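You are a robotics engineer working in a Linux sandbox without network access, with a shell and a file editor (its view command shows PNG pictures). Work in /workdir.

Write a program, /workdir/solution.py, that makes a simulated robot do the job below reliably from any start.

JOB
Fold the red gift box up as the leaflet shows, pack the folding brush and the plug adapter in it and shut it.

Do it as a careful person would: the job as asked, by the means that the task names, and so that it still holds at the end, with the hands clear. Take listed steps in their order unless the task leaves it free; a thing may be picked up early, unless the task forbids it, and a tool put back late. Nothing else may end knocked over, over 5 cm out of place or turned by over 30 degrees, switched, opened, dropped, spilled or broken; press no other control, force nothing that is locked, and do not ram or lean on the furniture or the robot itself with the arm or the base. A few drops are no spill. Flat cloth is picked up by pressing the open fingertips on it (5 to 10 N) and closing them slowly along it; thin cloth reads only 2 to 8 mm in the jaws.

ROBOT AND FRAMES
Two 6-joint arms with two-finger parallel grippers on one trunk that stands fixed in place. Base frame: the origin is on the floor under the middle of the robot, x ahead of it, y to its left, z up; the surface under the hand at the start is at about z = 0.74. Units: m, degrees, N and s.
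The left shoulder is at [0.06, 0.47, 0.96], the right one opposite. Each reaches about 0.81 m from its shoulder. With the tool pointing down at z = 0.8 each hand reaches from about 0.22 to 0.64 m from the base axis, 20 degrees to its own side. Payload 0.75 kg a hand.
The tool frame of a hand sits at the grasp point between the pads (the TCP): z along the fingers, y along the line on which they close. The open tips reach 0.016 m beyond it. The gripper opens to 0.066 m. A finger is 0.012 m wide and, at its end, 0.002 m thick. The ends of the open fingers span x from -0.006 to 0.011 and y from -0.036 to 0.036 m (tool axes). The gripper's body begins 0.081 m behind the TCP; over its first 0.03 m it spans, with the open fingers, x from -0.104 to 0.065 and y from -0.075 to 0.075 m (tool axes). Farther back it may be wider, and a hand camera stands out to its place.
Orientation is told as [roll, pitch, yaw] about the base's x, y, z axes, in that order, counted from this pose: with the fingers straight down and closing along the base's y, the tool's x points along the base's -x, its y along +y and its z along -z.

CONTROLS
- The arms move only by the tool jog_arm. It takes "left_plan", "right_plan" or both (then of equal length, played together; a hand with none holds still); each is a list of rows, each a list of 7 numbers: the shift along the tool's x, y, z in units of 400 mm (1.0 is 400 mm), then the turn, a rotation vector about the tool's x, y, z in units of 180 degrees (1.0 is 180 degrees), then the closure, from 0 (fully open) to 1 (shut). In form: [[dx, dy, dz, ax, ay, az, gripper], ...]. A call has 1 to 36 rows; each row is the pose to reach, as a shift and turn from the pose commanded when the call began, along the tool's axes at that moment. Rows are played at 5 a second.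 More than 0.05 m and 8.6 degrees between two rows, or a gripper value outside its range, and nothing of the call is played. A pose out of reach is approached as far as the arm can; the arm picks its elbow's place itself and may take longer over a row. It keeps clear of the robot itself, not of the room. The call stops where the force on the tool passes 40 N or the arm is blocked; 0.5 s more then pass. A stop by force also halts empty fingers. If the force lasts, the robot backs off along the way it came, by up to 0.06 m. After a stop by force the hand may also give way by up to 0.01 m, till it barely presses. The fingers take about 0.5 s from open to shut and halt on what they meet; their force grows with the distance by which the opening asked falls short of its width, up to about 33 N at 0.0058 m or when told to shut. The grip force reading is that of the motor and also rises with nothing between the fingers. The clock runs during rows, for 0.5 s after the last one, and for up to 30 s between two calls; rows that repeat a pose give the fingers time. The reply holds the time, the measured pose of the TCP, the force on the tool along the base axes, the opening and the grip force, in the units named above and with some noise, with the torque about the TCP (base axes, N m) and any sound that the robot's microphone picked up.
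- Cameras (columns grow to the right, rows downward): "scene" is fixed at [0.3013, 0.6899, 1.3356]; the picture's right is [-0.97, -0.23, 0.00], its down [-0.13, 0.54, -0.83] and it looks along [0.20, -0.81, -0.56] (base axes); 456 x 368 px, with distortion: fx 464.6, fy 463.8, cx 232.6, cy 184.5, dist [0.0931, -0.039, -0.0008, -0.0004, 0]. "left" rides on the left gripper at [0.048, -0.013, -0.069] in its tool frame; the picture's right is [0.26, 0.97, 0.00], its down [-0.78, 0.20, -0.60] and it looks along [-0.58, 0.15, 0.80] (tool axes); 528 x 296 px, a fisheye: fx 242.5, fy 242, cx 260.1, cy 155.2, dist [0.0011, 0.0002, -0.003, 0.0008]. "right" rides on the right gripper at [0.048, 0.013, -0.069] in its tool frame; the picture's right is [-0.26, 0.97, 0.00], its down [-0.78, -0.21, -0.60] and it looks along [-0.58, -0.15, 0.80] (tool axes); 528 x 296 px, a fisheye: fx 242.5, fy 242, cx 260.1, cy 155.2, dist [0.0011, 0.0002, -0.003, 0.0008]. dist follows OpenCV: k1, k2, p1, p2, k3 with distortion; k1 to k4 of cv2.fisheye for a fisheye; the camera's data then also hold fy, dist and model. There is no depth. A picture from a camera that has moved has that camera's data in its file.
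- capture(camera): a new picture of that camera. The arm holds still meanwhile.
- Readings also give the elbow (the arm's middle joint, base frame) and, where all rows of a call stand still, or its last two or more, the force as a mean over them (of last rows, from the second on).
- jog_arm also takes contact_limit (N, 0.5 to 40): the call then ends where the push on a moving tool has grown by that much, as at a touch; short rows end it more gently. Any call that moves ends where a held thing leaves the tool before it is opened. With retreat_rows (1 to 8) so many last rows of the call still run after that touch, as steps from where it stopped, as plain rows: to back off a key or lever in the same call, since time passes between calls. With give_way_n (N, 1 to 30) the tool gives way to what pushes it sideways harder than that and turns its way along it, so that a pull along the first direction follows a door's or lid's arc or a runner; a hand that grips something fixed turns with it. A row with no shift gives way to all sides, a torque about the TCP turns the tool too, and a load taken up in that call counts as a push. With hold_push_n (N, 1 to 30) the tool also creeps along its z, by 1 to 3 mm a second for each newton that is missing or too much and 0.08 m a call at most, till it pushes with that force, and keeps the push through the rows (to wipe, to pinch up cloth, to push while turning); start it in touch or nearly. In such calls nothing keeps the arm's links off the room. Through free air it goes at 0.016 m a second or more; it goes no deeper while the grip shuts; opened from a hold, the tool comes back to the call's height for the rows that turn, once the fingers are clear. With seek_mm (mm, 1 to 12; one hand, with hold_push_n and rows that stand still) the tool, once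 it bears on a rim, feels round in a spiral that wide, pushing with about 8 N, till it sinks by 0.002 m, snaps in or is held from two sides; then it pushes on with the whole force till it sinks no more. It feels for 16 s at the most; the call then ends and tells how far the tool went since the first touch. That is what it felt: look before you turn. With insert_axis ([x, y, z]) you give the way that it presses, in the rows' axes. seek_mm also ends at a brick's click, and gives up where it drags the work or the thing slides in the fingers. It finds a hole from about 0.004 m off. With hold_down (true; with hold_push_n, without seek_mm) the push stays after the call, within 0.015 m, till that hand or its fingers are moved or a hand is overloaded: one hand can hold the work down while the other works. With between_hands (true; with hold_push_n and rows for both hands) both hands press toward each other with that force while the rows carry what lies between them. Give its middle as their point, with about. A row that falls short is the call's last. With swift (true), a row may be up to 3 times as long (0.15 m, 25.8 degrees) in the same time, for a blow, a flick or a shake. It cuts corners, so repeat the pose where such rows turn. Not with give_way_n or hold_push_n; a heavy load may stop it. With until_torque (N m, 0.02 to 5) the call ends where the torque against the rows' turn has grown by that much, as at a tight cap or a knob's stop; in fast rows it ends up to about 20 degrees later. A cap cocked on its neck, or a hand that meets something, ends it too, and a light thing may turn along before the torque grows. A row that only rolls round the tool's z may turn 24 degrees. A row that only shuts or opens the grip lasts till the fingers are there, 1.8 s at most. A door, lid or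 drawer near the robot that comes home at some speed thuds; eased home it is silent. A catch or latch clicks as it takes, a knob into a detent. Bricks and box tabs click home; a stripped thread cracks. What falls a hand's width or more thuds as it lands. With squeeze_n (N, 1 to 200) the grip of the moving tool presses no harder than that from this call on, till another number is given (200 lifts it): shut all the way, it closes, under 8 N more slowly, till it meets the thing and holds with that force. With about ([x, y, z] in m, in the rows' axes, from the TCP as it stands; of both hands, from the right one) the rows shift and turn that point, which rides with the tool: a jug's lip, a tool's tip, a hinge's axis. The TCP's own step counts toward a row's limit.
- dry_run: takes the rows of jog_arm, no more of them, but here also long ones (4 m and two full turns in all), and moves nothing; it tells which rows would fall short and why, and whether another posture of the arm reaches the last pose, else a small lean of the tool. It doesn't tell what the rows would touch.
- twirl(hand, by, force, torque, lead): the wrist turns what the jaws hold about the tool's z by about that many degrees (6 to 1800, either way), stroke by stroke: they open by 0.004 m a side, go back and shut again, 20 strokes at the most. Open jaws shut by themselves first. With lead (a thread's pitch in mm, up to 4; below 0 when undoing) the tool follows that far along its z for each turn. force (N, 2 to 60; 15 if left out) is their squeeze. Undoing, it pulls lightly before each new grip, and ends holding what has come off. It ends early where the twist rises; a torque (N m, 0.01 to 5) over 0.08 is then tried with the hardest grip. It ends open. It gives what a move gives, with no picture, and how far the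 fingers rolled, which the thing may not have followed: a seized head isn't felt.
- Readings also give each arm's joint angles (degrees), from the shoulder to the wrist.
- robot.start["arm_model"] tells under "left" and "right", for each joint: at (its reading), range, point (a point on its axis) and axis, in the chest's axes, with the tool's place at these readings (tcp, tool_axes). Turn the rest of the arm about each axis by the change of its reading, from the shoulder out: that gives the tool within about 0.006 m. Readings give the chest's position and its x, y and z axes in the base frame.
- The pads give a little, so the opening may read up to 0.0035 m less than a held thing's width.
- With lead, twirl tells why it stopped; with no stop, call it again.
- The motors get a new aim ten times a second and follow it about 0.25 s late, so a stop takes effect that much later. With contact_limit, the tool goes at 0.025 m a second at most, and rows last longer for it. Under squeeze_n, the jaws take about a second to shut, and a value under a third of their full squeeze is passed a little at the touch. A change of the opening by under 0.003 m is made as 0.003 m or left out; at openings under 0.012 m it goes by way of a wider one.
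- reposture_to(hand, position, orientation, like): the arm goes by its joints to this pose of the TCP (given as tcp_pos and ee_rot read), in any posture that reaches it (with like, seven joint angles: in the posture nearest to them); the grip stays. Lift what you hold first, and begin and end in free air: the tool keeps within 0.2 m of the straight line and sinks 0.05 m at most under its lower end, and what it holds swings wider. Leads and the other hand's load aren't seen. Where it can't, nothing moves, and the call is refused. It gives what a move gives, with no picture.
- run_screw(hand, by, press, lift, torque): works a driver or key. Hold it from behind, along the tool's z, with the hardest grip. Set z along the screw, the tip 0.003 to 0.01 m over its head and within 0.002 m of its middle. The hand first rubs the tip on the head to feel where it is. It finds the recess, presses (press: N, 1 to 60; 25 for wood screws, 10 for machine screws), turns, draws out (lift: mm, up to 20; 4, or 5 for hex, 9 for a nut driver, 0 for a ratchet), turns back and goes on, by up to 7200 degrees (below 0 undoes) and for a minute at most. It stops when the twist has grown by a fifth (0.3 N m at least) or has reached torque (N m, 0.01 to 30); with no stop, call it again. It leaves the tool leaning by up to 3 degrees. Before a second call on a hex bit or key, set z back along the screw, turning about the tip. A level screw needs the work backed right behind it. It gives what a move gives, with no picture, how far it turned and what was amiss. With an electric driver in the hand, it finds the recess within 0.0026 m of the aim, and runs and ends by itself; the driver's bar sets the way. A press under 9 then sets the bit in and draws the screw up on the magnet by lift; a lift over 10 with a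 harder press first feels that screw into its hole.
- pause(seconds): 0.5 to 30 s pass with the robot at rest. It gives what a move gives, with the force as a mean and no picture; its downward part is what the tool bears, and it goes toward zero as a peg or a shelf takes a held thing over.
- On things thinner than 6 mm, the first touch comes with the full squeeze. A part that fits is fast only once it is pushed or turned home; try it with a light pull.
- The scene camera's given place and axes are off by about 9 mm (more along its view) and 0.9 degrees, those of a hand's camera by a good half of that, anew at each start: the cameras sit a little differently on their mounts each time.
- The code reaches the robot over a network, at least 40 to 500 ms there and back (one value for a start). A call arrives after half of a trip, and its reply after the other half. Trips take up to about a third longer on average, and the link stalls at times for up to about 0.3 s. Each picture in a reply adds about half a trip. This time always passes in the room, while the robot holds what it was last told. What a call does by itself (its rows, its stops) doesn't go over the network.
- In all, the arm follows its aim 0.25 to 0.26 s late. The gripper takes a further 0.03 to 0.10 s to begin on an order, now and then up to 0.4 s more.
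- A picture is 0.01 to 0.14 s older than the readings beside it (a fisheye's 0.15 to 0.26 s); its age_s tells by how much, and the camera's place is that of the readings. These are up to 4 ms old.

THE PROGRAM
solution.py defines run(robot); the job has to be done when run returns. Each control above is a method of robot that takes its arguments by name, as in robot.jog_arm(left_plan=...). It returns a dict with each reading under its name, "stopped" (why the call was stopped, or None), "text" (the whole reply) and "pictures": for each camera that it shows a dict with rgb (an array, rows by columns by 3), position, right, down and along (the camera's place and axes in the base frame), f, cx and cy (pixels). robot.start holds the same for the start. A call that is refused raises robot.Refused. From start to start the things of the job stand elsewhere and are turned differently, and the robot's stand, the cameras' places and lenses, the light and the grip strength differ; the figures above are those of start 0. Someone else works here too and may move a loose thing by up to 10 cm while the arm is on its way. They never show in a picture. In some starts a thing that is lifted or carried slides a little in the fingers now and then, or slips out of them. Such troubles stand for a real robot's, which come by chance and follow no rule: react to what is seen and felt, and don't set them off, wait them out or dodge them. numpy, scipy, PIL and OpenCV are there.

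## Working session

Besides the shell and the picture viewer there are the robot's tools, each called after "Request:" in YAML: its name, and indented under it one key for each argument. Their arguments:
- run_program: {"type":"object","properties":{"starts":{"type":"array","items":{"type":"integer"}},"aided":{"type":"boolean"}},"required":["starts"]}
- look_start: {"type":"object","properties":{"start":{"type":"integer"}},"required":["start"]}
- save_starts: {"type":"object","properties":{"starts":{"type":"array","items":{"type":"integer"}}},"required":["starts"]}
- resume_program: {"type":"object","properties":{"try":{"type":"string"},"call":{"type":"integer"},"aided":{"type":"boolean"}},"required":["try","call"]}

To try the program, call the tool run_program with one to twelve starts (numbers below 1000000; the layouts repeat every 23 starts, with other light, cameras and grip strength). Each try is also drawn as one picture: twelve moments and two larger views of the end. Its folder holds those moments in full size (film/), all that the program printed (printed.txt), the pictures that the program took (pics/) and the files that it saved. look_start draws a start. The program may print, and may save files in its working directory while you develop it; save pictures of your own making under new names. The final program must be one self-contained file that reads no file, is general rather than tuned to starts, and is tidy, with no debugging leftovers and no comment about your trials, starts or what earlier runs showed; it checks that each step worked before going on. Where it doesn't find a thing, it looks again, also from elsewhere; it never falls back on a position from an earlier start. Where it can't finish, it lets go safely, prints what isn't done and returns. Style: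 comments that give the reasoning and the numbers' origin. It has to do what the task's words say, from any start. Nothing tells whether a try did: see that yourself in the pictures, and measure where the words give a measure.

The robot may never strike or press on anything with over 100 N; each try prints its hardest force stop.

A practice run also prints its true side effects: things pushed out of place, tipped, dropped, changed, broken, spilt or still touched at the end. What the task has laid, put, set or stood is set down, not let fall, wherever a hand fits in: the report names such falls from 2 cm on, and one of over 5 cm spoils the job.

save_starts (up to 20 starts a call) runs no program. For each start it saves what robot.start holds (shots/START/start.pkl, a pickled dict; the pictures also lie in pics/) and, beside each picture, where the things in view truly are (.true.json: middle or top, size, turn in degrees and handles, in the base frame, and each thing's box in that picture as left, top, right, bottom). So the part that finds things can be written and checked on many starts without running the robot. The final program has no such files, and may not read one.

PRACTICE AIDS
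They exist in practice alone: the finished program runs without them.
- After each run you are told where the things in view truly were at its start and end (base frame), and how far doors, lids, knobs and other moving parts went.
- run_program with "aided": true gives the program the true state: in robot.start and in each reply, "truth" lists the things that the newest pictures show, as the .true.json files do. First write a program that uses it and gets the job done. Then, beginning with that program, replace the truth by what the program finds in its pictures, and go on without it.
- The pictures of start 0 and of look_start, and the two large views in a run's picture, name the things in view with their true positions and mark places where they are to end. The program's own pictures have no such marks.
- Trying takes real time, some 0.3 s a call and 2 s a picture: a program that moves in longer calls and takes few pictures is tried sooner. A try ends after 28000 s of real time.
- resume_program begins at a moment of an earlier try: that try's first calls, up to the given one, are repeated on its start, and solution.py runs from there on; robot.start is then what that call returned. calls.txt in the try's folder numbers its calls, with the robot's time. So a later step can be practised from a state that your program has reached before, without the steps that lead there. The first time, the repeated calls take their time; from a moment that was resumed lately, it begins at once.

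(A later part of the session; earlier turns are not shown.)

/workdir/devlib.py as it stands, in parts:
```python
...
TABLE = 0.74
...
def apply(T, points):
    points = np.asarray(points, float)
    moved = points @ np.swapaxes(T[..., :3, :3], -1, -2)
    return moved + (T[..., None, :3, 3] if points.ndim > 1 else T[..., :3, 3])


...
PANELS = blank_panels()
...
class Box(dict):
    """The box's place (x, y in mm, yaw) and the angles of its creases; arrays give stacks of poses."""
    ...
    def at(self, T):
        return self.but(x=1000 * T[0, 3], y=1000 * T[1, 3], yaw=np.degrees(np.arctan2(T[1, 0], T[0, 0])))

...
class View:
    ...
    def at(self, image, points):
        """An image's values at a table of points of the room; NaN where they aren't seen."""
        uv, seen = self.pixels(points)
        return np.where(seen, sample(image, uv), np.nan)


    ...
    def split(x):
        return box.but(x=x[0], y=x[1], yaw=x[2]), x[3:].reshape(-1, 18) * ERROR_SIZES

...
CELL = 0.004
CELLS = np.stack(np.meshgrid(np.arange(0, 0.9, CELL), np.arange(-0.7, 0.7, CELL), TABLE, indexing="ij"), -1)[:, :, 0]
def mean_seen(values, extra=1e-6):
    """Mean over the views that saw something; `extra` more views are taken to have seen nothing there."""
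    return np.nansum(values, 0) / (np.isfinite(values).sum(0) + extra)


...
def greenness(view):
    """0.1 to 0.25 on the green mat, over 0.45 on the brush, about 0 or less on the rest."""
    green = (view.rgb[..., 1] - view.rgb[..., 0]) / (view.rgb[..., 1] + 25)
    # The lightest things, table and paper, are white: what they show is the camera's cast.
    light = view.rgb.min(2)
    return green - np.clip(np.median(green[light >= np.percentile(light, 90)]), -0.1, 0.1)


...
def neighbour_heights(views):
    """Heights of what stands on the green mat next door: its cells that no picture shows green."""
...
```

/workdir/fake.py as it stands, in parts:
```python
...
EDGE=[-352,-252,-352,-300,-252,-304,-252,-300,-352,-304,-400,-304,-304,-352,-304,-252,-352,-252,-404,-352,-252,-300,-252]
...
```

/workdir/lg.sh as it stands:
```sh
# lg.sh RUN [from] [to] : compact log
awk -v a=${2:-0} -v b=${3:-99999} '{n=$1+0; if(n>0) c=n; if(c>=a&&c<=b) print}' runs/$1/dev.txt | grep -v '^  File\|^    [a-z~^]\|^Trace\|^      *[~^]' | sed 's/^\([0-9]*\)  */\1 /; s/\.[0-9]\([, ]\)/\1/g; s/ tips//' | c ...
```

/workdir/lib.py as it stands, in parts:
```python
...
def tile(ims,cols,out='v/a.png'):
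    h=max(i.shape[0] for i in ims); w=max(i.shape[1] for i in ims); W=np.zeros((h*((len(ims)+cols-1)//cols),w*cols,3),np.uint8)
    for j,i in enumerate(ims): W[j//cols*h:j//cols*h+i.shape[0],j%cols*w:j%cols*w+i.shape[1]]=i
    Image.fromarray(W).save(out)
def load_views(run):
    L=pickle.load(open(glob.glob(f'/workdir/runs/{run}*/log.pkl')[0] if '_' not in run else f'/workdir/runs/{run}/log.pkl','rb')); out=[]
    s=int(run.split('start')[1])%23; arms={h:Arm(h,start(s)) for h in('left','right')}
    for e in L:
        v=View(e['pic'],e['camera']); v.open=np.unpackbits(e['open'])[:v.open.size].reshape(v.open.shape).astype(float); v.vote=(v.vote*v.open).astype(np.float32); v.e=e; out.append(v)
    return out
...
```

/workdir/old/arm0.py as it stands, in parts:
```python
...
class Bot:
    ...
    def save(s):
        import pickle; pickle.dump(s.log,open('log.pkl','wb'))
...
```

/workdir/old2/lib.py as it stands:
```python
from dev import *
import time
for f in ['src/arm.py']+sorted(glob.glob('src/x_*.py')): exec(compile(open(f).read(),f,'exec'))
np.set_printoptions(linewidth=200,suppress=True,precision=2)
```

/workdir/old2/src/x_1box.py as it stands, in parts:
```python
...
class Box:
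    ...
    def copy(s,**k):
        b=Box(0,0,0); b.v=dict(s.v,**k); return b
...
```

```bash
cd /workdir; cat src/vision.py
```

```text
# ------------------------------------------------------------ seeing the box
# The box is found by laying its model on the red in the pictures: first by area, which
# works from far off, then edge by edge, which is good to a fraction of a pixel.

def edge_table():
    """All panels' borders in 5 mm pieces: panel number, start, middle, direction, and whether red."""
    rows = []
    for number, panel in enumerate(PANELS.values()):
        starts, ways = border(panel.corners, 5)
        rows.append((np.full(len(starts), number), starts / 1000, (starts + np.roll(starts, -1, 0)) / 2000, ways))
    number, starts, middles, ways = map(np.concatenate, zip(*rows))
    # Edges cut across the flutes show the brown core, so only the face beside them is red.
    return number, starts, middles, np.c_[ways, 0 * number], np.abs(ways[:, 1]) < 0.5


EDGE_PANEL, EDGE_START, EDGE_MIDDLE, EDGE_WAY, EDGE_RED = edge_table()
EDGE_CUTS = np.flatnonzero(np.diff(EDGE_PANEL)) + 1


class View:
    """A picture, the camera's true pose, and which pixels are surely card or surely not."""

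    def __init__(self, pic, camera, robot_parts=()):
        self.pic, self.camera = pic, camera
        self.rgb = cv2.GaussianBlur(pic["rgb"].astype(np.float32), (0, 0), 0.7)
        self.size = np.array(self.rgb.shape[1::-1])
        self.red = self.rgb[..., 0] - self.rgb[..., 1:].max(2)
        self.open = 1.0 - cv2.dilate(self.hull(robot_parts), np.ones((15, 15)))
        if pic["model"] == "fisheye":         # its picture ends in a circle
            rows, columns = np.indices(self.open.shape)
            self.open[np.hypot(columns - pic["cx"], rows - pic["cy"]) > 1.05 * pic["f"]] = 0
        # Card has 0.5 to 0.6 of this share, lit or in shadow; wood and a warmly lit mat stay under 0.27.
        share = self.red / (self.rgb[..., 0] + 25)
        light = self.rgb[..., 1:].mean(2)
        clear = (share < 0.23) & (light > 0.25 * np.percentile(light, 92))
        self.vote = (self.open * (1.0 * (share > 0.33) - clear)).astype(np.float32)

    def fill(self, polygons, zoom=1):
        mask = np.zeros(self.size[::-1] * zoom, np.uint8)
        for polygon in polygons:
            corners = ((np.clip(polygon, -900, 1500) + 0.5) * zoom - 0.5) * 16
            cv2.fillPoly(mask, [corners.round().astype(np.int32)], 1, shift=4)
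        return mask

    def hull(self, bodies):
        """The pixels that convex bodies cover, each given by points of the room."""
        bodies = [apply(inv(self.camera), points) for points in bodies]
        return self.fill([cv2.convexHull(project(self.pic, p[p[:, 2] > 0.01]).astype(np.float32))[:, 0]
                          for p in bodies if (p[:, 2] > 0.01).any()])

    def pixels(self, points):
        """Where points of the room appear, and whether that is within the picture and not behind the robot."""
        points = apply(inv(self.camera), points)
        uv = project(self.pic, points)
        within = (points[..., 2] > 0.01) & (uv > 2).all(-1) & (uv < self.size - 3).all(-1)
        column, row = np.moveaxis(np.clip(uv, 0, self.size - 1).astype(int), -1, 0)
        return uv, within & (self.open[row, column] > 0)

    def at(self, image, points):
        """An image's values at a table of points of the room; NaN where they aren't seen."""
        uv, seen = self.pixels(points)
        return np.where(seen, sample(image, uv), np.nan)


def panel_frames(box, camera):
    return inv(camera) @ box.pose @ np.array(list(box.frames().values()))


def on_panels(frames, number, points):
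    return (frames[number, :3, :3] @ points[..., None])[..., 0] + frames[number, :3, 3]


def edge_height(frames, depth):
    """Height in the flat card of the red edge: depth 0 is the face toward the camera, 1 the other."""
    inner_face_seen = inv(frames)[EDGE_PANEL, 2, 3] > 0
    return np.where(inner_face_seen, 1 - depth * EDGE_RED, depth * EDGE_RED) * CARD / 1000


def silhouette(view, frames, depths=(0,), zoom=1):
    polygons = []
    for depth in depths:
        points = on_panels(frames, EDGE_PANEL, np.c_[EDGE_START, edge_height(frames, depth)])
        polygons += [uv for uv, z in zip(np.split(project(view.pic, points), EDGE_CUTS),
                                         np.split(points[:, 2], EDGE_CUTS)) if z.max() > 0]
    return view.fill(polygons, zoom)


def outline(view, frames):
    """The model's edge points that lie on its outline: panel number, flat place, pixel, outward normal."""
    mask = silhouette(view, frames, (0, 0.5, 1), zoom=3)
    keep = np.r_[np.ones_like(EDGE_RED), EDGE_RED]
    number, way = np.r_[EDGE_PANEL, EDGE_PANEL][keep], np.r_[EDGE_WAY, EDGE_WAY][keep]
    flat = np.vstack([np.c_[EDGE_MIDDLE, edge_height(frames, depth)] for depth in (0, 1)])[keep]
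    points = on_panels(frames, number, flat)
    uv = project(view.pic, points)
    along = project(view.pic, on_panels(frames, number, flat + way / 1000)) - uv
    normal = unit(along[:, ::-1] * (1, -1) + 1e-9)
    free = [sample(mask, (uv[:, None] + k * normal[:, None] * [[0.6], [3], [5]] + 0.5) * 3 - 0.5).max(1) == 0
            for k in (1, -1)]
    ok = (free[0] != free[1]) & (points[:, 2] > 0.01) & (uv > 4).all(1) & (uv < view.size - 5).all(1)
    return number[ok], flat[ok], uv[ok], (normal * np.where(free[0], 1, -1)[:, None])[ok]


def match(view, frames, reach):
    """For each outline point the nearest step from card to background, up to `reach` pixels away."""
    number, flat, uv, normal = outline(view, frames)
    if not len(uv):
        return number, flat, uv, normal
    steps = np.arange(-reach - 3, reach + 3.1, 0.5)
    line = uv[:, None] + normal[:, None] * steps[:, None]
    red, vote, offsets = sample(view.red, line), sample(view.vote, line), steps[6:-6]
    drop = (red[:, 4:-8] - red[:, 8:-4]) * (vote[:, :-12] > 0.5) * (vote[:, 12:] < -0.5)
    best = np.clip(np.argmax(drop * (1 - 0.4 * np.abs(offsets) / reach), 1), 1, len(offsets) - 2)
    a, b, c = (drop[np.arange(len(uv)), best + k] for k in (-1, 0, 1))
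    offset = offsets[best] + np.clip(0.25 * (a - c) / (a - 2 * b + c - 1e-9), -0.25, 0.25)
    ok = (b > 8) & (a > 0) & (c > 0) & (b >= a) & (b >= c)
    return number[ok], flat[ok], (uv + normal * offset[:, None])[ok], normal[ok]


def climb(score, x, count, sizes):
    """Compass search in the first `count` numbers of x."""
    best = score(x)
    for size in sizes:
        for _ in range(8):
            before = best
            for step in np.vstack([np.eye(len(x))[:count], -np.eye(len(x))[:count]]) * size:
                value = score(x + step)
                if value > best:
                    best, x = value, x + step
            if best == before:
                break
    return x


def fit_area(views, state, x, count, scans=()):
    """Fit by area. state(x) gives the panels' frames in each view; x is in standard deviations."""
    areas = [max(silhouette(view, frames).sum(), 2000) for view, frames in zip(views, state(x))]

    def score(x):
        covered = [cv2.sumElems(view.vote * silhouette(view, frames))[0] for view, frames in zip(views, state(x))]
        return np.mean(np.divide(covered, areas)) - 0.001 * np.abs(x).sum()

    x = climb(score, x, count, (2, 1))
    for i, values in scans:
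        x = max([x] + [np.where(np.arange(len(x)) == i, value, x) for value in values], key=score)
    return climb(score, x, count, (1, 0.5, 0.25))


def fit_edges(views, state, x, reaches=(10, 5, 3, 2)):
    """Fit by edges. Gives x, its information matrix, and how many points of the outline were met."""
    for reach in reaches:
        found = [match(view, frames, reach) for view, frames in zip(views, state(x))]

        def misses(x):
            return np.concatenate([((project(view.pic, on_panels(frames, number, flat)) - uv) * normal).sum(1)
                                   for view, frames, (number, flat, uv, normal) in zip(views, state(x), found)] + [x])

        fit = least_squares(misses, x, loss="cauchy", f_scale=max(reach / 4, 0.7), max_nfev=6)
        x = fit.x
    return x, fit.jac.T @ fit.jac, int((np.abs(fit.fun[:-len(x)]) < 1.5).sum())


def mismatch(views, box):
    """Card missing well inside the model's outline, or seen just outside it, as a share of its area."""
    wrong = area = 0
    for view in views:
        mask = silhouette(view, panel_frames(box, view.camera), (0, 1))
        inner, outer, around = (op(mask, np.ones((n, n))) for op, n in ((cv2.erode, 5), (cv2.dilate, 5), (cv2.dilate, 41)))
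        if box["back"]:           # from then on the items may hide the floor
            inner &= 1 - view.hull([apply(box.pose, lattice((-86, -56, 3), (86, 64, 28), 20))])
        wrong += np.sum(inner * (view.vote < 0)) + np.sum((around - outer) * (view.vote > 0))
        area += np.sum(mask * view.open)
    return wrong / area if area > 1500 else 1.0


def see_box(views, box, loose=(), shift=12.0):
    """Fit the box to the views. It may have shifted (mm); `loose` creases may be at any angle."""
    spread = {"x": shift, "y": shift, "yaw": shift / 3, **dict.fromkeys(loose, 12.0)}
    count = len(spread)
    # A crease that was never bent is flat; the others may have crept by a few degrees.
    spread.update({name: 2.0 for name in PANELS if box[name] and name not in spread})

    def model(x):
        values = {name: box[name] + spread[name] * value for name, value in zip(spread, x)}
        return box.but(**{name: min(max(value, -45), 115) if name in PANELS else value for name, value in values.items()})

    def state(x):
        return [panel_frames(model(x), view.camera) for view in views]

    scans = [(3 + i, (np.arange(-15, 111, 15) - box[name]) / spread[name]) for i, name in enumerate(loose)]
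    return model(fit_edges(views, state, fit_area(views, state, np.zeros(len(spread)), count, scans))[0])


def locate_camera(view, box):
    """The camera's pose in the box's frame and its information matrix, or None if too little is seen."""
    spread = np.array([0.03, 0.03, 0.03, 0.01, 0.01, 0.01])

    def state(x):
        return [panel_frames(box, view.camera @ twist(x * spread))]

    x, information, met = fit_edges([view], state, fit_area([view], state, np.zeros(6), 6), (20, 10, 5, 3, 2))
    if met < 60:
        return None
    return inv(box.pose) @ view.camera @ twist(x * spread), information / np.outer(spread, spread)


def search_box(views, box, distance, angle):
    """The place within that distance (mm) and angle at which most of the model lies on red, and that share."""
    points = np.random.default_rng(0).permutation(box.points())
    votes = [cv2.blur(view.vote, (5, 5)) for view in views]

    def best_near(x, y, yaw, ticks, count):
        x, y = np.add(list(product(ticks, ticks)), (x, y)).T
        placed = apply(box.but(x=x, y=y, yaw=yaw).pose, points[:count])
        shares = np.clip(np.nansum([view.at(v, placed) for view, v in zip(views, votes)], 0), -1, 1).mean(1)
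        return shares.max(), x[shares.argmax()], y[shares.argmax()], yaw

    coarse = [best_near(box["x"], box["y"], box["yaw"] + yaw, np.arange(-distance, distance + 1, 20), 250)
              for yaw in range(-angle, angle + 1, 12)]
    share, x, y, yaw = max(best_near(x, y, yaw + more, np.arange(-24, 25, 6), 2000)
                           for _, x, y, yaw in sorted(coarse)[-6:] for more in (-4, 0, 4))
    return box.but(x=x, y=y, yaw=wrap(yaw)), share
```

```bash
cd /workdir; sh lg.sh 086_start2 569 700 | cut -c1-200; cat runs/086_start2/printed.txt | tail -5; ls runs/086_start2/film
```

```text
569 look 0.001 0.001 (323 -271 -21.7) RW=75 LW=71 | err -6 -1 -0 
MARK s7 569 pics 108 wall 473 cpu 43 sim 1010
== 7 raise the flap and the back wall
574 glance r 0.000 -0 -0 0 
575 r off 0,-1,0 76,-4,15 95,-4,15 F 0,0,3 gap 19 (329 -270 -21.3) RW=73 LW~73
576 r off 0,-1,-0 84,-4,15 86,-4,15 F 0,-0,4 gap 2 (330 -271 -21.1) RW=73 LW~73
576 grip r off 0,-1,-0 84,-4,15 86,-4,15 F 0,-0,4 gap 2 (330 -271 -21.1) RW=73 LW~73
577 r off 39,-24,-6 84,32,9 86,32,9 F 4,-19,4 gap 2 (338 -101 -9.6) back=6 RW=73 LW~73 UP6,6
578 r off 2,-1,1 84,33,15 102,33,15 F 4,7,-3 gap 18 (331 -102 -10.2) RBE=69 RW=73 LW~73
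579 r off 3,1,1 84,35,74 103,34,74 F 0,0,-3 gap 18 (332 -102 -10.2) RBE=69 RW=73 LW~73
579 shifted (338 -64 -12.8) RW=75 LW=71 | err 6 39 -2 RBE+19
582 station L Spot(name='flap', spin=1, along=15)
585 glance l 0.000 0 0 0 
Starting the step over: the box is not where it was.
586 l off 0,-1,-0 -1,342,66 -4,276,67 F -1,1,-4 gap 66 (332 -102 -10.2) RBE~69 RW=73 LW=72
593 look 0.001 0.001 (327 -103 -10.5) RW=75 LW=71 | err -5 -1 -0 RBE+19
596 glance r 0.000 -0 0 -0 
597 r off 1,0,0 77,-2,15 96,-2,15 F 1,0,2 gap 18 (332 -102 -10.2) RBE=69 RW=73 LW~72
598 r off -1,-2,-2 84,-4,12 86,-4,12 F -0,-0,3 gap 2 (333 -102 -10.1) RBE=69 RW=73 LW~72
598 grip r off -1,-2,-2 84,-4,12 86,-4,12 F -0,-0,3 gap 2 (333 -102 -10.1) RBE=69 RW=73 LW~72
599 r off 28,-27,-7 84,35,8 86,35,8 F -3,-23,4 gap 2 (316 -93 -13.3) back=5 RBE=70 RW=73 LW~72 UP5,5
600 r off -0,0,-1 83,40,14 103,42,14 F 3,7,-3 gap 19 (306 -90 -17.8) RBE=69 RW=73 LW~72
601 r off 0,0,-0 83,40,72 103,42,72 F 1,0,-3 gap 19 (307 -90 -17.7) RBE=69 RW=73 LW~72
601 shifted (318 -59 -13.0) RW=75 LW=71 | err 12 31 4 RBE+19
604 station L Spot(name='flap', spin=1, along=15)
607 glance l 0.081 0 0 0 
Starting the step over: the box is not where it was.
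608 l off -0,1,-0 -38,336,66 -33,270,67 F -0,1,-4 gap 66 (307 -90 -17.7) RBE~69 RW=73 LW=72
615 look 0.001 0.001 (302 -91 -18.0) RW=75 LW=71 | err -5 -1 -0 RBE+19
617 station L Spot(name='flap', spin=-1, along=15)
620 glance l 0.000 -0 -0 0 
621 l off 1,1,1 -18,235,3 -17,301,1 F -0,1,6 gap 65 (307 -90 -17.7) RBE~69 RW=73 LW=72
622 l off 1,1,0 -17,235,3 -17,301,1 F 1,1,25 gap 65 (307 -90 -17.7) RBE~69 RW=73 LW=72
623 l off 1,-1,0 -17,235,3 -18,290,1 F -3,8,23 gap 54 (307 -90 -17.7) RBE~69 RW=73 LW=72
624 l off 1,-1,0 -17,235,3 -18,290,1 F -1,8,24 gap 54 (307 -90 -17.7) RBE~69 RW=73 LW=72
624 grip l off 1,-1,0 -17,235,3 -18,290,1 F -1,8,24 gap 54 (307 -90 -17.7) RBE~69 RW=73 LW=72
624 anchor 0 -0  err -5 -2 -0 LW+9
625 l off 1,-1,-0 -17,235,3 -18,286,20 F -9,11,28 gap 53 (307 -92 -17.8) flap=23 RBE=69 RW=73 LW=72
626 l off -8,-16,-19 -17,234,3 -17,234,3 F 0,2,7 gap 0 (298 -85 -18.2) flap=17 RBE=70 RW=73 LW=72
627 l off 0,-0,0 -18,234,5 -18,279,54 F 4,-5,-3 gap 66 (308 -90 -17.5) flap=17 RBE=70 RW=73 LW=72
628 l off 1,0,1 -16,237,10 -15,302,21 F 5,-4,-3 gap 66 (306 -91 -17.6) flap=17 RBE~70 RW=73 LW=72
629 l off -0,-1,0 -17,235,68 -16,302,68 F 6,-3,-2 gap 66 (306 -91 -17.6) flap=17 RBE~70 RW=73 LW=72
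632 glance l 0.000 -1 -0 0  err -5 -2 -0 LW+9
633 l off 0,1,1 -18,235,3 -18,301,2 F 0,2,5 gap 65 (306 -91 -17.7) flap=17 RBE~70 RW=73 LW=72
634 l off -0,1,0 -18,236,3 -19,301,1 F 1,2,24 gap 65 (306 -91 -17.6) flap=17 RBE~70 RW=73 LW=72
635 l off 0,-2,0 -17,235,3 -18,287,1 F -5,8,24 gap 51 (306 -92 -17.5) flap=17 RBE=70 RW=73 LW=72
636 l off 0,-2,0 -17,235,3 -18,287,1 F -4,8,25 gap 51 (306 -92 -17.5) flap=17 RBE=70 RW=73 LW=72
636 grip l off 0,-2,0 -17,235,3 -18,287,1 F -4,8,25 gap 51 (306 -92 -17.5) flap=17 RBE=70 RW=73 LW=72
636 anchor 0 -0  err -5 -1 -0 RBE+19 LW+9
637 l off 0,-1,-0 -18,235,3 -18,282,19 F -9,12,28 gap 49 (306 -93 -17.6) flap=41 RBE=70 RW=73 LW=72
638 l off 1,-4,-1 -18,235,4 -19,267,37 F -7,12,26 gap 45 (306 -94 -17.7) flap=72 RBE=70 RW=73 LW=72
 639 NOTE stopped in row 2 (left hand): the force on the tool passed its limit at 42 N (the readings are from after the stop); the commanded pose is now the measured one
639 l off 0,0,0 -16,229,5 -17,271,50 F 2,-1,-1 gap 61 (307 -93 -17.6) flap=39 RBE=70 RW=73 LW=72
Starting the step over: the arm was stopped: stopped in row 2 (left hand): the force on the tool passed its limit at 42 N (the readings are from after the stop); the comm
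640 l off 2,-1,5 -16,229,9 -17,274,57 F 2,-2,-4 gap 66 (307 -96 -17.8) flap=39 RBE=70 RW=73 LW=72 UP2,2
641 l off 3,-1,8 -18,214,39 -19,260,86 F -6,8,2 gap 66 (307 -111 -17.5) flap=39 RBE=70 RW=73 LW=72
648 look 0.001 0.001 (302 -112 -17.6) flap=40 RW=74 LW=72 | err -5 -2 -0 RBE+19
651 glance r 0.004 0 1 -0 
652 r off -0,-2,-1 76,-3,13 95,-3,13 F 1,-1,2 gap 19 (307 -111 -17.5) flap~39 RBE=70 RW=73 LW~72
653 r off 0,-2,-2 84,-4,12 86,-4,12 F -0,-2,2 gap 2 (308 -111 -17.2) flap~39 RBE=70 RW=73 LW~72
653 grip r off 0,-2,-2 84,-4,12 86,-4,12 F -0,-2,2 gap 2 (308 -111 -17.2) flap~39 RBE=70 RW=73 LW~72
654 r off -1,-0,-0 84,-3,14 86,-3,14 F -2,-7,1 gap 2 (300 -28 -9.7) flap~39 RBE=70 RW=73 LW~72
655 r off -0,-0,-0 75,-3,14 94,-3,14 F 3,5,-1 gap 19 (301 -28 -9.7) flap~39 RBE=70 RW=73 LW~72
656 r off 1,1,-0 76,-1,72 95,-1,72 F -0,1,-4 gap 19 (301 -28 -9.7) flap~39 RBE=70 RW=73 LW~72
656 shifted (294 -30 -9.8) flap=40 RW=74 LW=72 | err -7 -2 -0 RBE+19
659 station L Spot(name='flap', spin=1, along=15)
662 glance l 0.003 2 0 -0 
663 l off -1,0,1 -18,295,2 -18,240,3 F -3,1,5 gap 54 (301 -28 -9.6) flap=39 RBE=70 RW=73 LW=72
664 l off -0,0,0 -17,295,2 -18,240,3 F -4,2,20 gap 54 (301 -28 -9.6) flap=39 RBE=70 RW=73 LW=72
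665 l off -0,1,0 -18,282,3 -18,240,3 F -5,5,24 gap 42 (301 -28 -9.6) flap=39 RBE=70 RW=73 LW=72
666 l off -0,-0,1 -18,269,3 -18,240,3 F -4,3,20 gap 29 (301 -28 -9.6) flap=54 RBE=70 RW=73 LW=72
667 l off -0,0,0 -17,259,3 -18,240,3 F -4,3,19 gap 19 (301 -28 -9.6) flap=66 RBE=70 RW=73 LW=72
668 l off 0,0,1 -18,248,3 -18,240,3 F -2,3,20 gap 8 (301 -28 -9.7) flap=79 RBE=70 RW=73 LW=72
669 l off 0,-1,1 -18,244,3 -18,241,3 F -3,2,9 gap 2 (302 -28 -9.6) flap=88 RBE=70 RW=73 LW=72
669 grip l off 0,-1,1 -18,244,3 -18,241,3 F -3,2,9 gap 2 (302 -28 -9.6) flap=88 RBE=70 RW=73 LW=72
669 anchor -0 -1  err -5 -3 -0 flap-48 RBE+19
673 r off 0,0,1 -25,14,6 -33,9,6 F -1,-5,2 gap 10 (301 -28 -9.7) flap=88 RBE=70 RW~73 LW=72
674 r off -0,0,-0 -25,14,5 -34,9,5 F -2,-4,9 gap 10 (302 -28 -9.7) flap=88 RBE=70 RW~73 LW=72
676 l off 4,11,-15 -18,60,169 -18,58,169 F -6,13,-10 gap 2 (304 -28 -10.5) back=19 lid=86 flap=-23 RBE=77 RW~73 LW~72 UP13,12
678 l off -3,-6,-2 -18,186,123 -18,185,121 F -3,3,-2 gap 2 (302 -22 -8.9) back=14 lid=40 flap=82 RBE=78 RW~73 LW=72
679 l off -4,-5,-3 -19,183,127 -19,181,126 F 5,-9,-5 gap 2 (302 -22 -8.8) back=17 lid=40 flap=47 RBE=78 RW~73 LW=72
680 l off 0,-1,1 -14,205,135 -15,166,125 F 4,-6,-2 gap 40 (302 -22 -8.8) back=5 lid=44 flap=44 RBE=78 RW~73 LW~72
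681 l off 0,1,-1 -14,192,192 -15,153,181 F -0,1,-3 gap 40 (302 -22 -8.8) back=5 lid=44 flap=44 RBE=78 RW~73 LW~72
682 r off -1,0,-0 -17,-3,42 -26,-7,42 F 1,5,-3 gap 10 (301 -23 -8.7) back=5 lid=44 flap=44 RBE=78 RW~73 LW~72
689 look 0.003 0.003 (296 -24 -8.8) back=6 lid=44 flap=47 RW=73 LW=73 | err -5 -0 -0 RFE-4
devlib.Trouble: it did not work with: back
00_0s.png
01_42s.png
02_87s.png
03_133s.png
04_202s.png
05_281s.png
06_439s.png
07_603s.png
08_795s.png
09_929s.png
10_1085s.png
11_1229s.png
```

View /workdir/runs/086_start2/film.png

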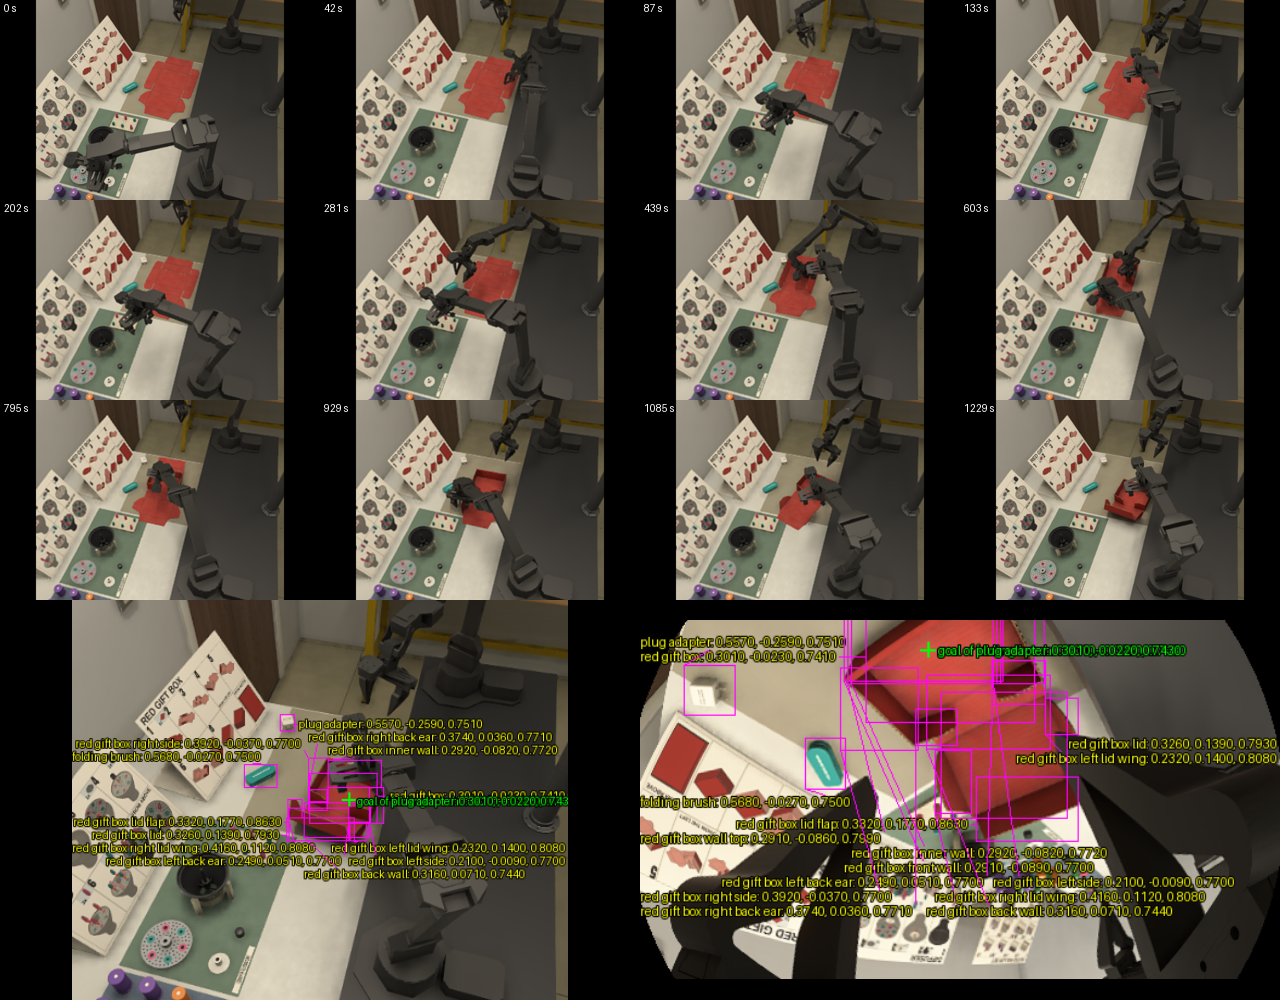

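```bash
cd /workdir; cat src/room.py; cat rs.py; cat draw.py | head -40
```

```text
# ---------------------------------------------------------------- the room

# The table seen from above, in cells of 4 mm.
CELL = 0.004
CELLS = np.stack(np.meshgrid(np.arange(0, 0.9, CELL), np.arange(-0.7, 0.7, CELL), TABLE, indexing="ij"), -1)[:, :, 0]


def mean_seen(values, extra=1e-6):
    """Mean over the views that saw something; `extra` more views are taken to have seen nothing there."""
    return np.nansum(values, 0) / (np.isfinite(values).sum(0) + extra)


def brightness(view):
    return np.log(view.rgb[..., 1:].mean(2) + 10)


def greenness(view):
    """0.1 to 0.25 on the green mat, over 0.45 on the brush, about 0 or less on the rest."""
    green = (view.rgb[..., 1] - view.rgb[..., 0]) / (view.rgb[..., 1] + 25)
    # The lightest things, table and paper, are white: what they show is the camera's cast.
    light = view.rgb.min(2)
    return green - np.clip(np.median(green[light >= np.percentile(light, 90)]), -0.1, 0.1)


def table_edge(views, box):
    """y of the table's right edge: the sharpest straight fall in brightness on that side of the box."""
    light = np.array([view.at(brightness(view), CELLS) for view in views])
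    falls = mean_seen(light[:, :, 2:] - light[:, :, :-2], 0.3)[int(0.25 / CELL):int(0.72 / CELL)]
    y = CELLS[0, 1:-1, 1]
    return y[np.argmax(np.median(falls, 0) * (y < box["y"] / 1000 - 0.05))]


def neighbour_heights(views):
    """Heights of what stands on the green mat next door: its cells that no picture shows green."""
    green = np.array([view.at(greenness(view), CELLS) for view in views])
    card = mean_seen([view.at(view.vote, CELLS) for view in views]) > 0.3
    mat = (green > 0.075) & (green < 0.35)
    mostly = mean_seen(np.where(np.isfinite(green), mat, np.nan)) > 0.5
    count, _, boxes, _ = cv2.connectedComponentsWithStats(cv2.morphologyEx(mostly.astype(np.uint8), cv2.MORPH_OPEN,
                                                                           np.ones((3, 3))))
    heights = np.zeros(CELLS.shape[:2])
    boxes = boxes[1:][boxes[1:, 4] * CELL ** 2 > 0.004]
    if len(boxes):
        column, row = boxes[:, :2].min(0) + 3
        # The pegs along its side are under 0.055 m high; farther in stands a bowl of 0.11 m.
        heights[row:, column:] = 0.055
        heights[row + 15:, column + 32:] = 0.12
        bare = (mat.sum(0) >= 2) | mostly | card
        heights *= cv2.morphologyEx(np.uint8(~bare), cv2.MORPH_OPEN, np.ones((3, 3))) | (heights > 0.1)
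    return heights


def cells_of(points):
    index = ((points[..., :2] - CELLS[0, 0, :2]) / CELL + 0.5).astype(int)
    return tuple(np.moveaxis(np.clip(index, 0, np.subtract(CELLS.shape[:2], 1)), -1, 0))


def distance_map(points):
    """For each cell its distance (mm) from the nearest of the points, seen from above."""
    free = np.ones(CELLS.shape[:2], np.uint8)
    free[cells_of(points)] = 0
    return 1000 * CELL * cv2.distanceTransform(free, cv2.DIST_L2, 5)


def standing_points(heights):
    """Points on the tops of what stands within the arms' reach: 12 mm apart, and all along the rims."""
    heights = cv2.dilate(heights, np.ones((5, 5)))      # blur in the pictures takes some 8 mm off the rims
    keep = heights > cv2.erode(heights, np.ones((3, 3)))
    keep[::3, ::3] = True
    tops = (CELLS + heights[..., None] * Z)[keep & (heights > 0)]
    return tops[(tops[:, 0] < 0.8) & (np.abs(tops[:, 1]) < 0.55)]
# real survey -> fake bench
from draw import *
import types
def real(run,ck='s0'):
    import devlib
    r=pickle.load(open(glob.glob(f'runs/{run}/ck_{ck}_*.pkl')[0],'rb')); b=FakeBench(int(run.split('start')[1])%23)
    b.box=Box(r.box); b.standing=r.standing; b.items=dict(r.items); b.edge=r.edge; b.packed=dict(r.packed); b.clicks=r.clicks; b.overview(); return b
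from fake import *
from PIL import Image,ImageDraw
def draw(b,extra=()):
    im=Image.new('RGB',(480,400),'white'); d=ImageDraw.Draw(im)
    def uv(p): p=np.asarray(p); return np.c_[(0.45-p[...,1].ravel())*500,(0.85-p[...,0].ravel())*500]
    for u,v in uv(b.standing): d.point((u,v),'green')
    for it in ITEMS:
        if it.name in b.items:
            for u,v in uv(item_points(it,b.items[it.name])): d.point((u,v),'blue')
    for B,c in [(b.box,'red')]+[(e,'orange') for e in extra]:
        fr=B.frames()
        for n,p in PANELS.items():
            P=uv(apply(B.pose@fr[n],np.c_[p.corners,0*p.corners[:,0]]/1000)); d.line([tuple(x) for x in P]+[tuple(P[0])],c)
    d.line([(0,(.85-.18)*500),(480,(.85-.18)*500)],'black'); d.line([((.45-b.edge)*500,0),((.45-b.edge)*500,400)],'black')
    d.text((5,5),str(b.n),'black'); return im
def until_fail(n,upto=99):
    b=FakeBench(n); b.overview()
    for k,(name,step,names,done) in enumerate(stages(b)[:upto]):
        try:
            while todo:=[k for k in names if not done(k)]: step(b,todo); b.look()
        except Trouble as e: print(n,name,e); b.fail=(step,todo); break
    return b
def sheet(ims,name='v/a.png',cols=3):
    W=Image.new('RGB',(480*cols,400*((len(ims)+cols-1)//cols)),'white')
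    for i,im in enumerate(ims): W.paste(im,(480*(i%cols),400*(i//cols)))
    W.save(name)
if __name__=='__main__':
    bs=[until_fail(int(n)) for n in sys.argv[1:]]; sheet([draw(b) for b in bs])
    import pickle
    for b in bs: b.fail=(b.fail[0].__name__,b.fail[1]) if hasattr(b,'fail') else None; pickle.dump(b,open(f'v/fail{b.n}.pkl','wb'))
```

```bash
cd /workdir; cat lib.py; cat fake.py; cat fk.sh
```

```text
import json,pickle,glob,time,sys
from PIL import Image
for f in 'geo shape arm box vision'.split()+[f for f in 'calibrate room items bench station fold pack shut main'.split() if glob.glob(f'/workdir/src/{f}.py')]: exec(compile(open(f'/workdir/src/{f}.py').read(),f'src/{f}.py','exec'))
np.set_printoptions(linewidth=200,suppress=True,precision=2)
def start(s): return pickle.load(open(f'/workdir/shots/{s}/start.pkl','rb'))
def truth(s):
    T={}
    for c in ['scene','left','right']:
        for t in json.load(open(f'/workdir/shots/{s}/pics/000_{c}.true.json'))['things']: T.setdefault(t['name'],t)
    return T
def box_true(T):
    b=T['red gift box']; a=b['yaw']; c=np.array(b['centre'])
    if 'red gift box lid flap' in T:
        v=np.array(T['red gift box lid flap']['pivot'])-b['centre']; a=np.degrees(np.arctan2(-v[0],v[1]))
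    return Box(x=c[0]*1000,y=c[1]*1000,yaw=a)
def draw(box,view,k=2,camera=None):
    im=cv2.resize(view.pic['rgb'],None,fx=k,fy=k,interpolation=cv2.INTER_CUBIC); fr=panel_frames(box,view.camera if camera is None else camera)
    hid=cv2.resize(1-view.open,None,fx=k,fy=k)>.5; im[hid]=im[hid]//2+np.uint8([0,0,60])
    uv=project(view.pic,on_panels(fr,EDGE_PANEL,np.c_[EDGE_START,edge_height(fr,0)]))
    for p in np.split(uv,EDGE_CUTS): cv2.polylines(im,[np.round(((np.clip(p,-900,1500)+.5)*k-.5)*16).astype(np.int32)],True,(0,255,0),1,cv2.LINE_AA,4)
    return im
def tile(ims,cols,out='v/a.png'):
    h=max(i.shape[0] for i in ims); w=max(i.shape[1] for i in ims); W=np.zeros((h*((len(ims)+cols-1)//cols),w*cols,3),np.uint8)
    for j,i in enumerate(ims): W[j//cols*h:j//cols*h+i.shape[0],j%cols*w:j%cols*w+i.shape[1]]=i
    Image.fromarray(W).save(out)
def load_views(run):
    L=pickle.load(open(glob.glob(f'/workdir/runs/{run}*/log.pkl')[0] if '_' not in run else f'/workdir/runs/{run}/log.pkl','rb')); out=[]
    s=int(run.split('start')[1])%23; arms={h:Arm(h,start(s)) for h in('left','right')}
    for e in L:
        v=View(e['pic'],e['camera']); v.open=np.unpackbits(e['open'])[:v.open.size].reshape(v.open.shape).astype(float); v.vote=(v.vote*v.open).astype(np.float32); v.e=e; out.append(v)
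    return out
def true_item(s,it):
    t=truth(s%23)[it.name]; return pose(p=[*t['centre'][:2],TABLE])@turn(2,t['yaw']+(90 if it is ADAPTER else 0))@move(-9*(it is ADAPTER),0,0)
# kinematic stand-in: perfect tracking, no physics, no pictures
from lib import *
import traceback
class Rb:
    def __init__(s,st): s.start=st
class FakeBench(Worker):
    def __init__(s,n):
        super().__init__(Rb(start(n))); s.n=n; s.box=box_true(truth(n)); s.items={it.name:true_item(n,it) for it in ITEMS}; s.out=[]; s.rows=0; s.shifts=0
        s.edge=EDGE[n]/1000; x0=.452 if n in(1,3,4,5,6,14,15,17,19,20,22) else .404; y0=s.edge+.51
        H=np.zeros(CELLS.shape[:2]); x,y=CELLS[...,0]-x0,CELLS[...,1]-y0
        H[(x>.048)&(x<.2)&(y>.016)&(y<.11)]=.055; H[(x>.072)&(y>.14)]=.12; s.standing=standing_points(H); s.reply={'text':'click','stopped':None,'time_s':1}; s.low=(99,99)
    def together(s,tracks,hold=0,**o):
        for arm,J,gap,push in tracks:
            if np.isnan(J).any(): raise Trouble('NaN')
            if gap is not None: arm.gap=float(np.ravel(gap)[-1]); arm.closure=closure_for(arm.gap)
            s.low=(min(s.low[0],arm.slack(np.array(J))),min(s.low[1],arm.off_stand(np.array(J),arm.gap).min()))
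            arm.q=arm.aim=J[-1]
        s.rows+=len(J)+hold
    def sync(s,arm,q): pass
    def view(s,arm=None): return None
    def look(s): s.overview(); s.loose=[]
    def glance(s,arm,*a): pass
    def anchor(s,*a): pass
    def expect(s,**k):
        f=sys._getframe(1)
        if f.f_code.co_name=='stroke' and 'top' in f.f_locals: k={n:s.box[n]+25 for n in k}
        super().expect(**k)
    def note_item(s,*a): return True
    def grip(s,arm,T,sq,push=0,least=4):
        f=sys._getframe(1); n=f.f_code.co_name; s.go(arm,T)
        arm.gap=f.f_locals['span']+f.f_locals['inset'] if n=='stand_up' and least!=4 else dict(press_home=8.6,take=39,crease_lid=9).get(n,2.2); arm.closure=1
        if n=='press_home': s.clicks+=2
        return arm.gap
    def shift_box(s,goal,sc):
        super().shift_box(goal,sc); s.shifts+=1; s.out.append('(%.0f,%.0f,%.0f)'%(s.box['x'],s.box['y'],s.box['yaw']))
    def station(s,*a):
        r=super().station(*a); s.out.append(r[0].hand[0].upper()); return r
    def park(s,arm): s.out.append('p'); super().park(arm)
def find_item(*a): return None,0
_f=slide
def slide(b,it,*a):
    b.out.append('~'+it.name[0]); r=_f(b,it,*a); b.out.append('%.0f,%.0f~'%tuple(b.items[it.name][:2,3]*1000) if r else 'NO'); return r
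import lib; lib.find_item=find_item; lib.slide=slide
EDGE=[-352,-252,-352,-300,-252,-304,-252,-300,-352,-304,-400,-304,-304,-352,-304,-252,-352,-252,-404,-352,-252,-300,-252]
if __name__=='__main__':
  for n in map(int,sys.argv[1:]):
    b=FakeBench(n); t=time.time(); b.overview()
    for name,step,names,done in stages(b):
        b.out.append('|'+step.__name__[:1]+step.__name__.split('_')[1][:2])
        try:
            while todo:=[k for k in names if not done(k)]: step(b,todo); b.look()
        except Trouble as e: b.out.append('FAIL %s @%s'%(e,'/'.join(f.name for f in traceback.extract_tb(e.__traceback__)[1:]))); break
        if b.low[0]<1 or b.low[1]<0: b.out.append('LOW%.0f/%.0f'%b.low)
        b.low=(99,99)
    print(n,'%ds'%(time.time()-t),'shifts',b.shifts,'rows',b.rows,''.join(b.out),flush=True)
cd /workdir; export OMP_NUM_THREADS=1 OPENBLAS_NUM_THREADS=1
echo "${@:-$(seq 0 22)}" | tr ' ' '\n' | xargs -P2 -n1 python3 fake.py 2>&1 | sort -n > f1.txt
```

```bash
cd /workdir; cat > t_ortho.py <<'E'
import sys
from lib import *
import devlib
def ortho(run,lo=0,hi=200):
    V=[v for v in load_views(run) if lo<=v.e['call']<=hi and v.pic['arm']][-10:]
    r=pickle.load(open(glob.glob(f'runs/{run}/ck_s0_*.pkl')[0],'rb'))
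    G=np.stack(np.meshgrid(np.arange(0.8,0.2,-.001),np.arange(.45,-.35,-.001),TABLE,indexing='ij'),-1)[:,:,0]
    A=np.array([[v.at(np.ascontiguousarray(v.rgb[...,c]),G) for c in range(3)] for v in V])
    im=np.nan_to_num(np.nanmedian(A,0)).transpose(1,2,0).astype(np.uint8).copy()
    for p in r.standing: cv2.circle(im,(int((.45-p[1])*1000),int((.8-p[0])*1000)),1,(255,0,255) if p[2]<TABLE+.1 else (0,0,255),-1)
    return im,r
if __name__=='__main__':
    im,r=ortho(sys.argv[1])
    for x,y,yaw in eval(sys.argv[2]):
        B=Box(x=x,y=y,yaw=yaw)
        for n in('lid','flap'):
            P=apply(B.pose,np.c_[PANELS[n].corners,0*PANELS[n].corners[:,0]]/1000); cv2.polylines(im,[np.c_[(.45-P[:,1])*1000,(.8-P[:,0])*1000].astype(np.int32)],True,(255,255,0),1)
    Image.fromarray(im).save('v/a.png')
E
python3 t_ortho.py 086_start2 "[(327,-103,-10.5),(302,-91,-18)]" 2>&1 | grep -v Warn | tail -3
```

```text
  im=np.nan_to_num(np.nanmedian(A,0)).transpose(1,2,0).astype(np.uint8).copy()
```

View /workdir/v/a.png

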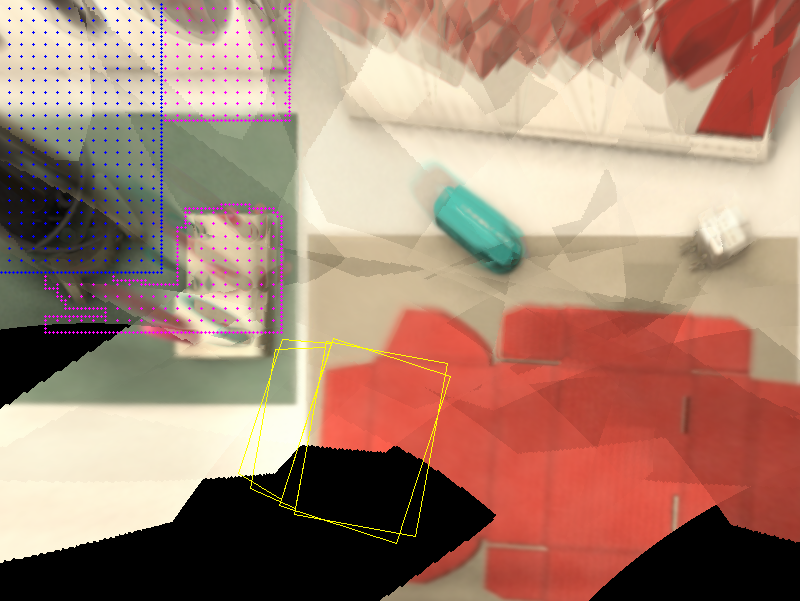

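```bash
cd /workdir; cat > t_g.py <<'E'
import sys,warnings; warnings.simplefilter('ignore')
from lib import *
import devlib
ims=[]
for run in sys.argv[1:]:
    r=pickle.load(open(glob.glob(f'runs/{run}/ck_s0_*.pkl')[0],'rb'))
    V=[v for v in load_views(run) if v.e['call']<=r.calls and v.pic['arm']][-10:]
    g=np.array([v.at(greenness(v),CELLS) for v in V]); mat=(g>.075)&(g<.35)
    mostly=mean_seen(np.where(np.isfinite(g),mat,np.nan))>.5
    H=neighbour_heights(V)
    sl=np.s_[205:60:-1,310:160:-1]
    rgb=np.nan_to_num(np.nanmedian([[v.at(np.ascontiguousarray(v.rgb[...,c]),CELLS) for c in range(3)] for v in V],0)).transpose(1,2,0)
    rgb[...,2][H>0]=255
    for a in (rgb,np.dstack([np.nan_to_num(np.nanmedian(g,0))*1000]*3),np.dstack([mostly*255,mat.sum(0)*50,np.isfinite(g).sum(0)*40])):
        ims.append(cv2.resize(np.clip(a[sl],0,255).astype(np.uint8),None,fx=2,fy=2,interpolation=cv2.INTER_NEAREST))
    y=int((r.edge+.51+.03+.7)/CELL)
    print(run); print(g[:,int(.42/CELL),y].round(3)); print(g[:,int(.62/CELL),y].round(3))
tile(ims,3)
E
python3 t_g.py 086_start2 086_start0 086_start1
```

```text
086_start2
[nan nan nan nan nan nan 0.1 0.1 0.1 nan]
[0.1 0.1 nan 0.1 0.1 0.1 0.1 0.1 nan nan]
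086_start0
[0.1 0.1 nan nan nan nan 0.1 0.1 0.1 nan]
[0.1 0.1 nan 0.1 0.1 0.1 0.1 nan nan nan]
086_start1
[nan nan nan nan nan nan -0. nan nan nan]
[-0.  -0.   nan -0.  -0.  -0.2 -0.1  nan  nan  nan]
```

View /workdir/v/a.png

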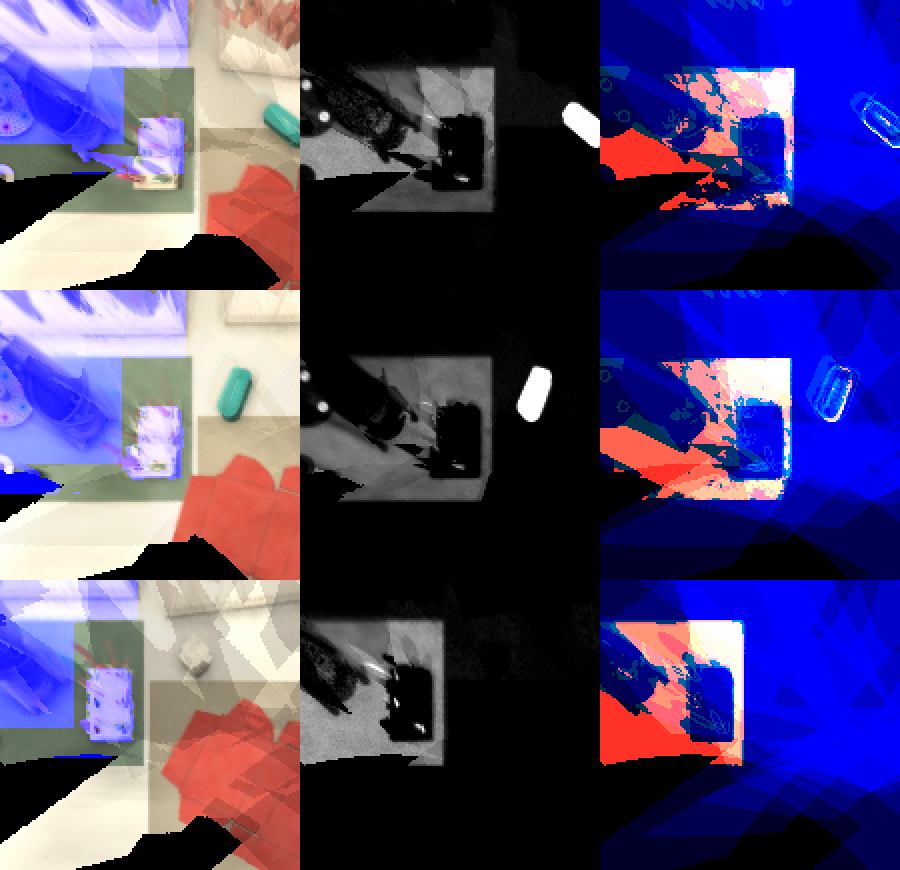

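```bash
cd /workdir; ls -d runs/*/ck_s0_* ; cat > t_g2.py <<'E'
import sys,warnings; warnings.simplefilter('ignore')
from lib import *
from fake import EDGE
import devlib
np.set_printoptions(precision=3)
for f in sorted(glob.glob('runs/*/ck_s0_*')):
    run=f.split('/')[1]; calls=int(f.split('_')[-1][:-4]); n=int(run.split('start')[1])%23
    V=[v for v in load_views(run) if v.e['call']<=calls and v.pic['arm']][-10:]
    g=np.array([v.at(greenness(v),CELLS) for v in V]); x0=.452 if n in(1,3,4,5,6,14,15,17,19,20,22) else .404; y0=EDGE[n]/1000+.51
    x,y=CELLS[...,0]-x0,CELLS[...,1]-y0
    m=((x>.012)&(x<.03)|(x>.22)&(x<.26))&(y>.02)&(y<.1); t=(x>-.1)&(x<.3)&(y<-.03)&(y>-.4)|(x<-.02)&(x>-.1)&(y>-.1)&(y<.2)
    gm=np.nanmedian(g,0)
    print(run,'mat',np.nanpercentile(g[:,m],[5,25,50]),'med',np.nanpercentile(gm[m],[5,50]),'table',np.nanpercentile(g[:,t&(gm<.2)],[50,90,98]),'med',np.nanpercentile(gm[t&(gm<.2)],[90,98]))
E
python3 t_g2.py
```

```text
runs/066_start1/ck_s0_110.pkl
runs/066_start8/ck_s0_109.pkl
runs/069_start1/ck_s0_110.pkl
runs/069_start5/ck_s0_108.pkl
runs/069_start8/ck_s0_108.pkl
runs/085_start0/ck_s0_106.pkl
runs/085_start1/ck_s0_109.pkl
runs/085_start2/ck_s0_105.pkl
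runs/085_start3/ck_s0_107.pkl
runs/086_start0/ck_s0_192.pkl
runs/086_start1/ck_s0_109.pkl
runs/086_start2/ck_s0_191.pkl
runs/086_start3/ck_s0_107.pkl
066_start1 mat [0.092 0.104 0.144] med [0.117 0.144] table [-0.06   0.01   0.021] med [0.005 0.01 ]
066_start8 mat [0.132 0.141 0.147] med [0.135 0.146] table [-0.011  0.019  0.024] med [0.018 0.023]
069_start1 mat [0.091 0.104 0.145] med [0.114 0.145] table [-0.059  0.01   0.021] med [0.005 0.011]
069_start5 mat [0.126 0.14  0.149] med [0.136 0.147] table [-0.026  0.019  0.025] med [0.018 0.023]
069_start8 mat [0.133 0.141 0.146] med [0.137 0.145] table [-0.011  0.019  0.023] med [0.018 0.022]
085_start0 mat [0.075 0.085 0.109] med [0.079 0.116] table [-0.036  0.003  0.012] med [-0.     0.007]
085_start1 mat [0.091 0.104 0.145] med [0.118 0.146] table [-0.06   0.01   0.021] med [0.004 0.01 ]
085_start2 mat [0.073 0.093 0.106] med [0.078 0.126] table [-0.047  0.013  0.024] med [0.006 0.017]
085_start3 mat [0.079 0.13  0.136] med [0.129 0.136] table [-0.023  0.01   0.014] med [0.009 0.012]
086_start0 mat [0.073 0.089 0.105] med [0.092 0.104] table [-0.047  0.002  0.016] med [0.    0.006]
086_start1 mat [0.092 0.104 0.145] med [0.118 0.146] table [-0.06   0.01   0.021] med [0.004 0.01 ]
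086_start2 mat [0.067 0.076 0.107] med [0.07  0.134] table [-0.049  0.012  0.022] med [0.005 0.016]
086_start3 mat [0.068 0.13  0.136] med [0.129 0.136] table [-0.023  0.01   0.014] med [0.009 0.012]
```

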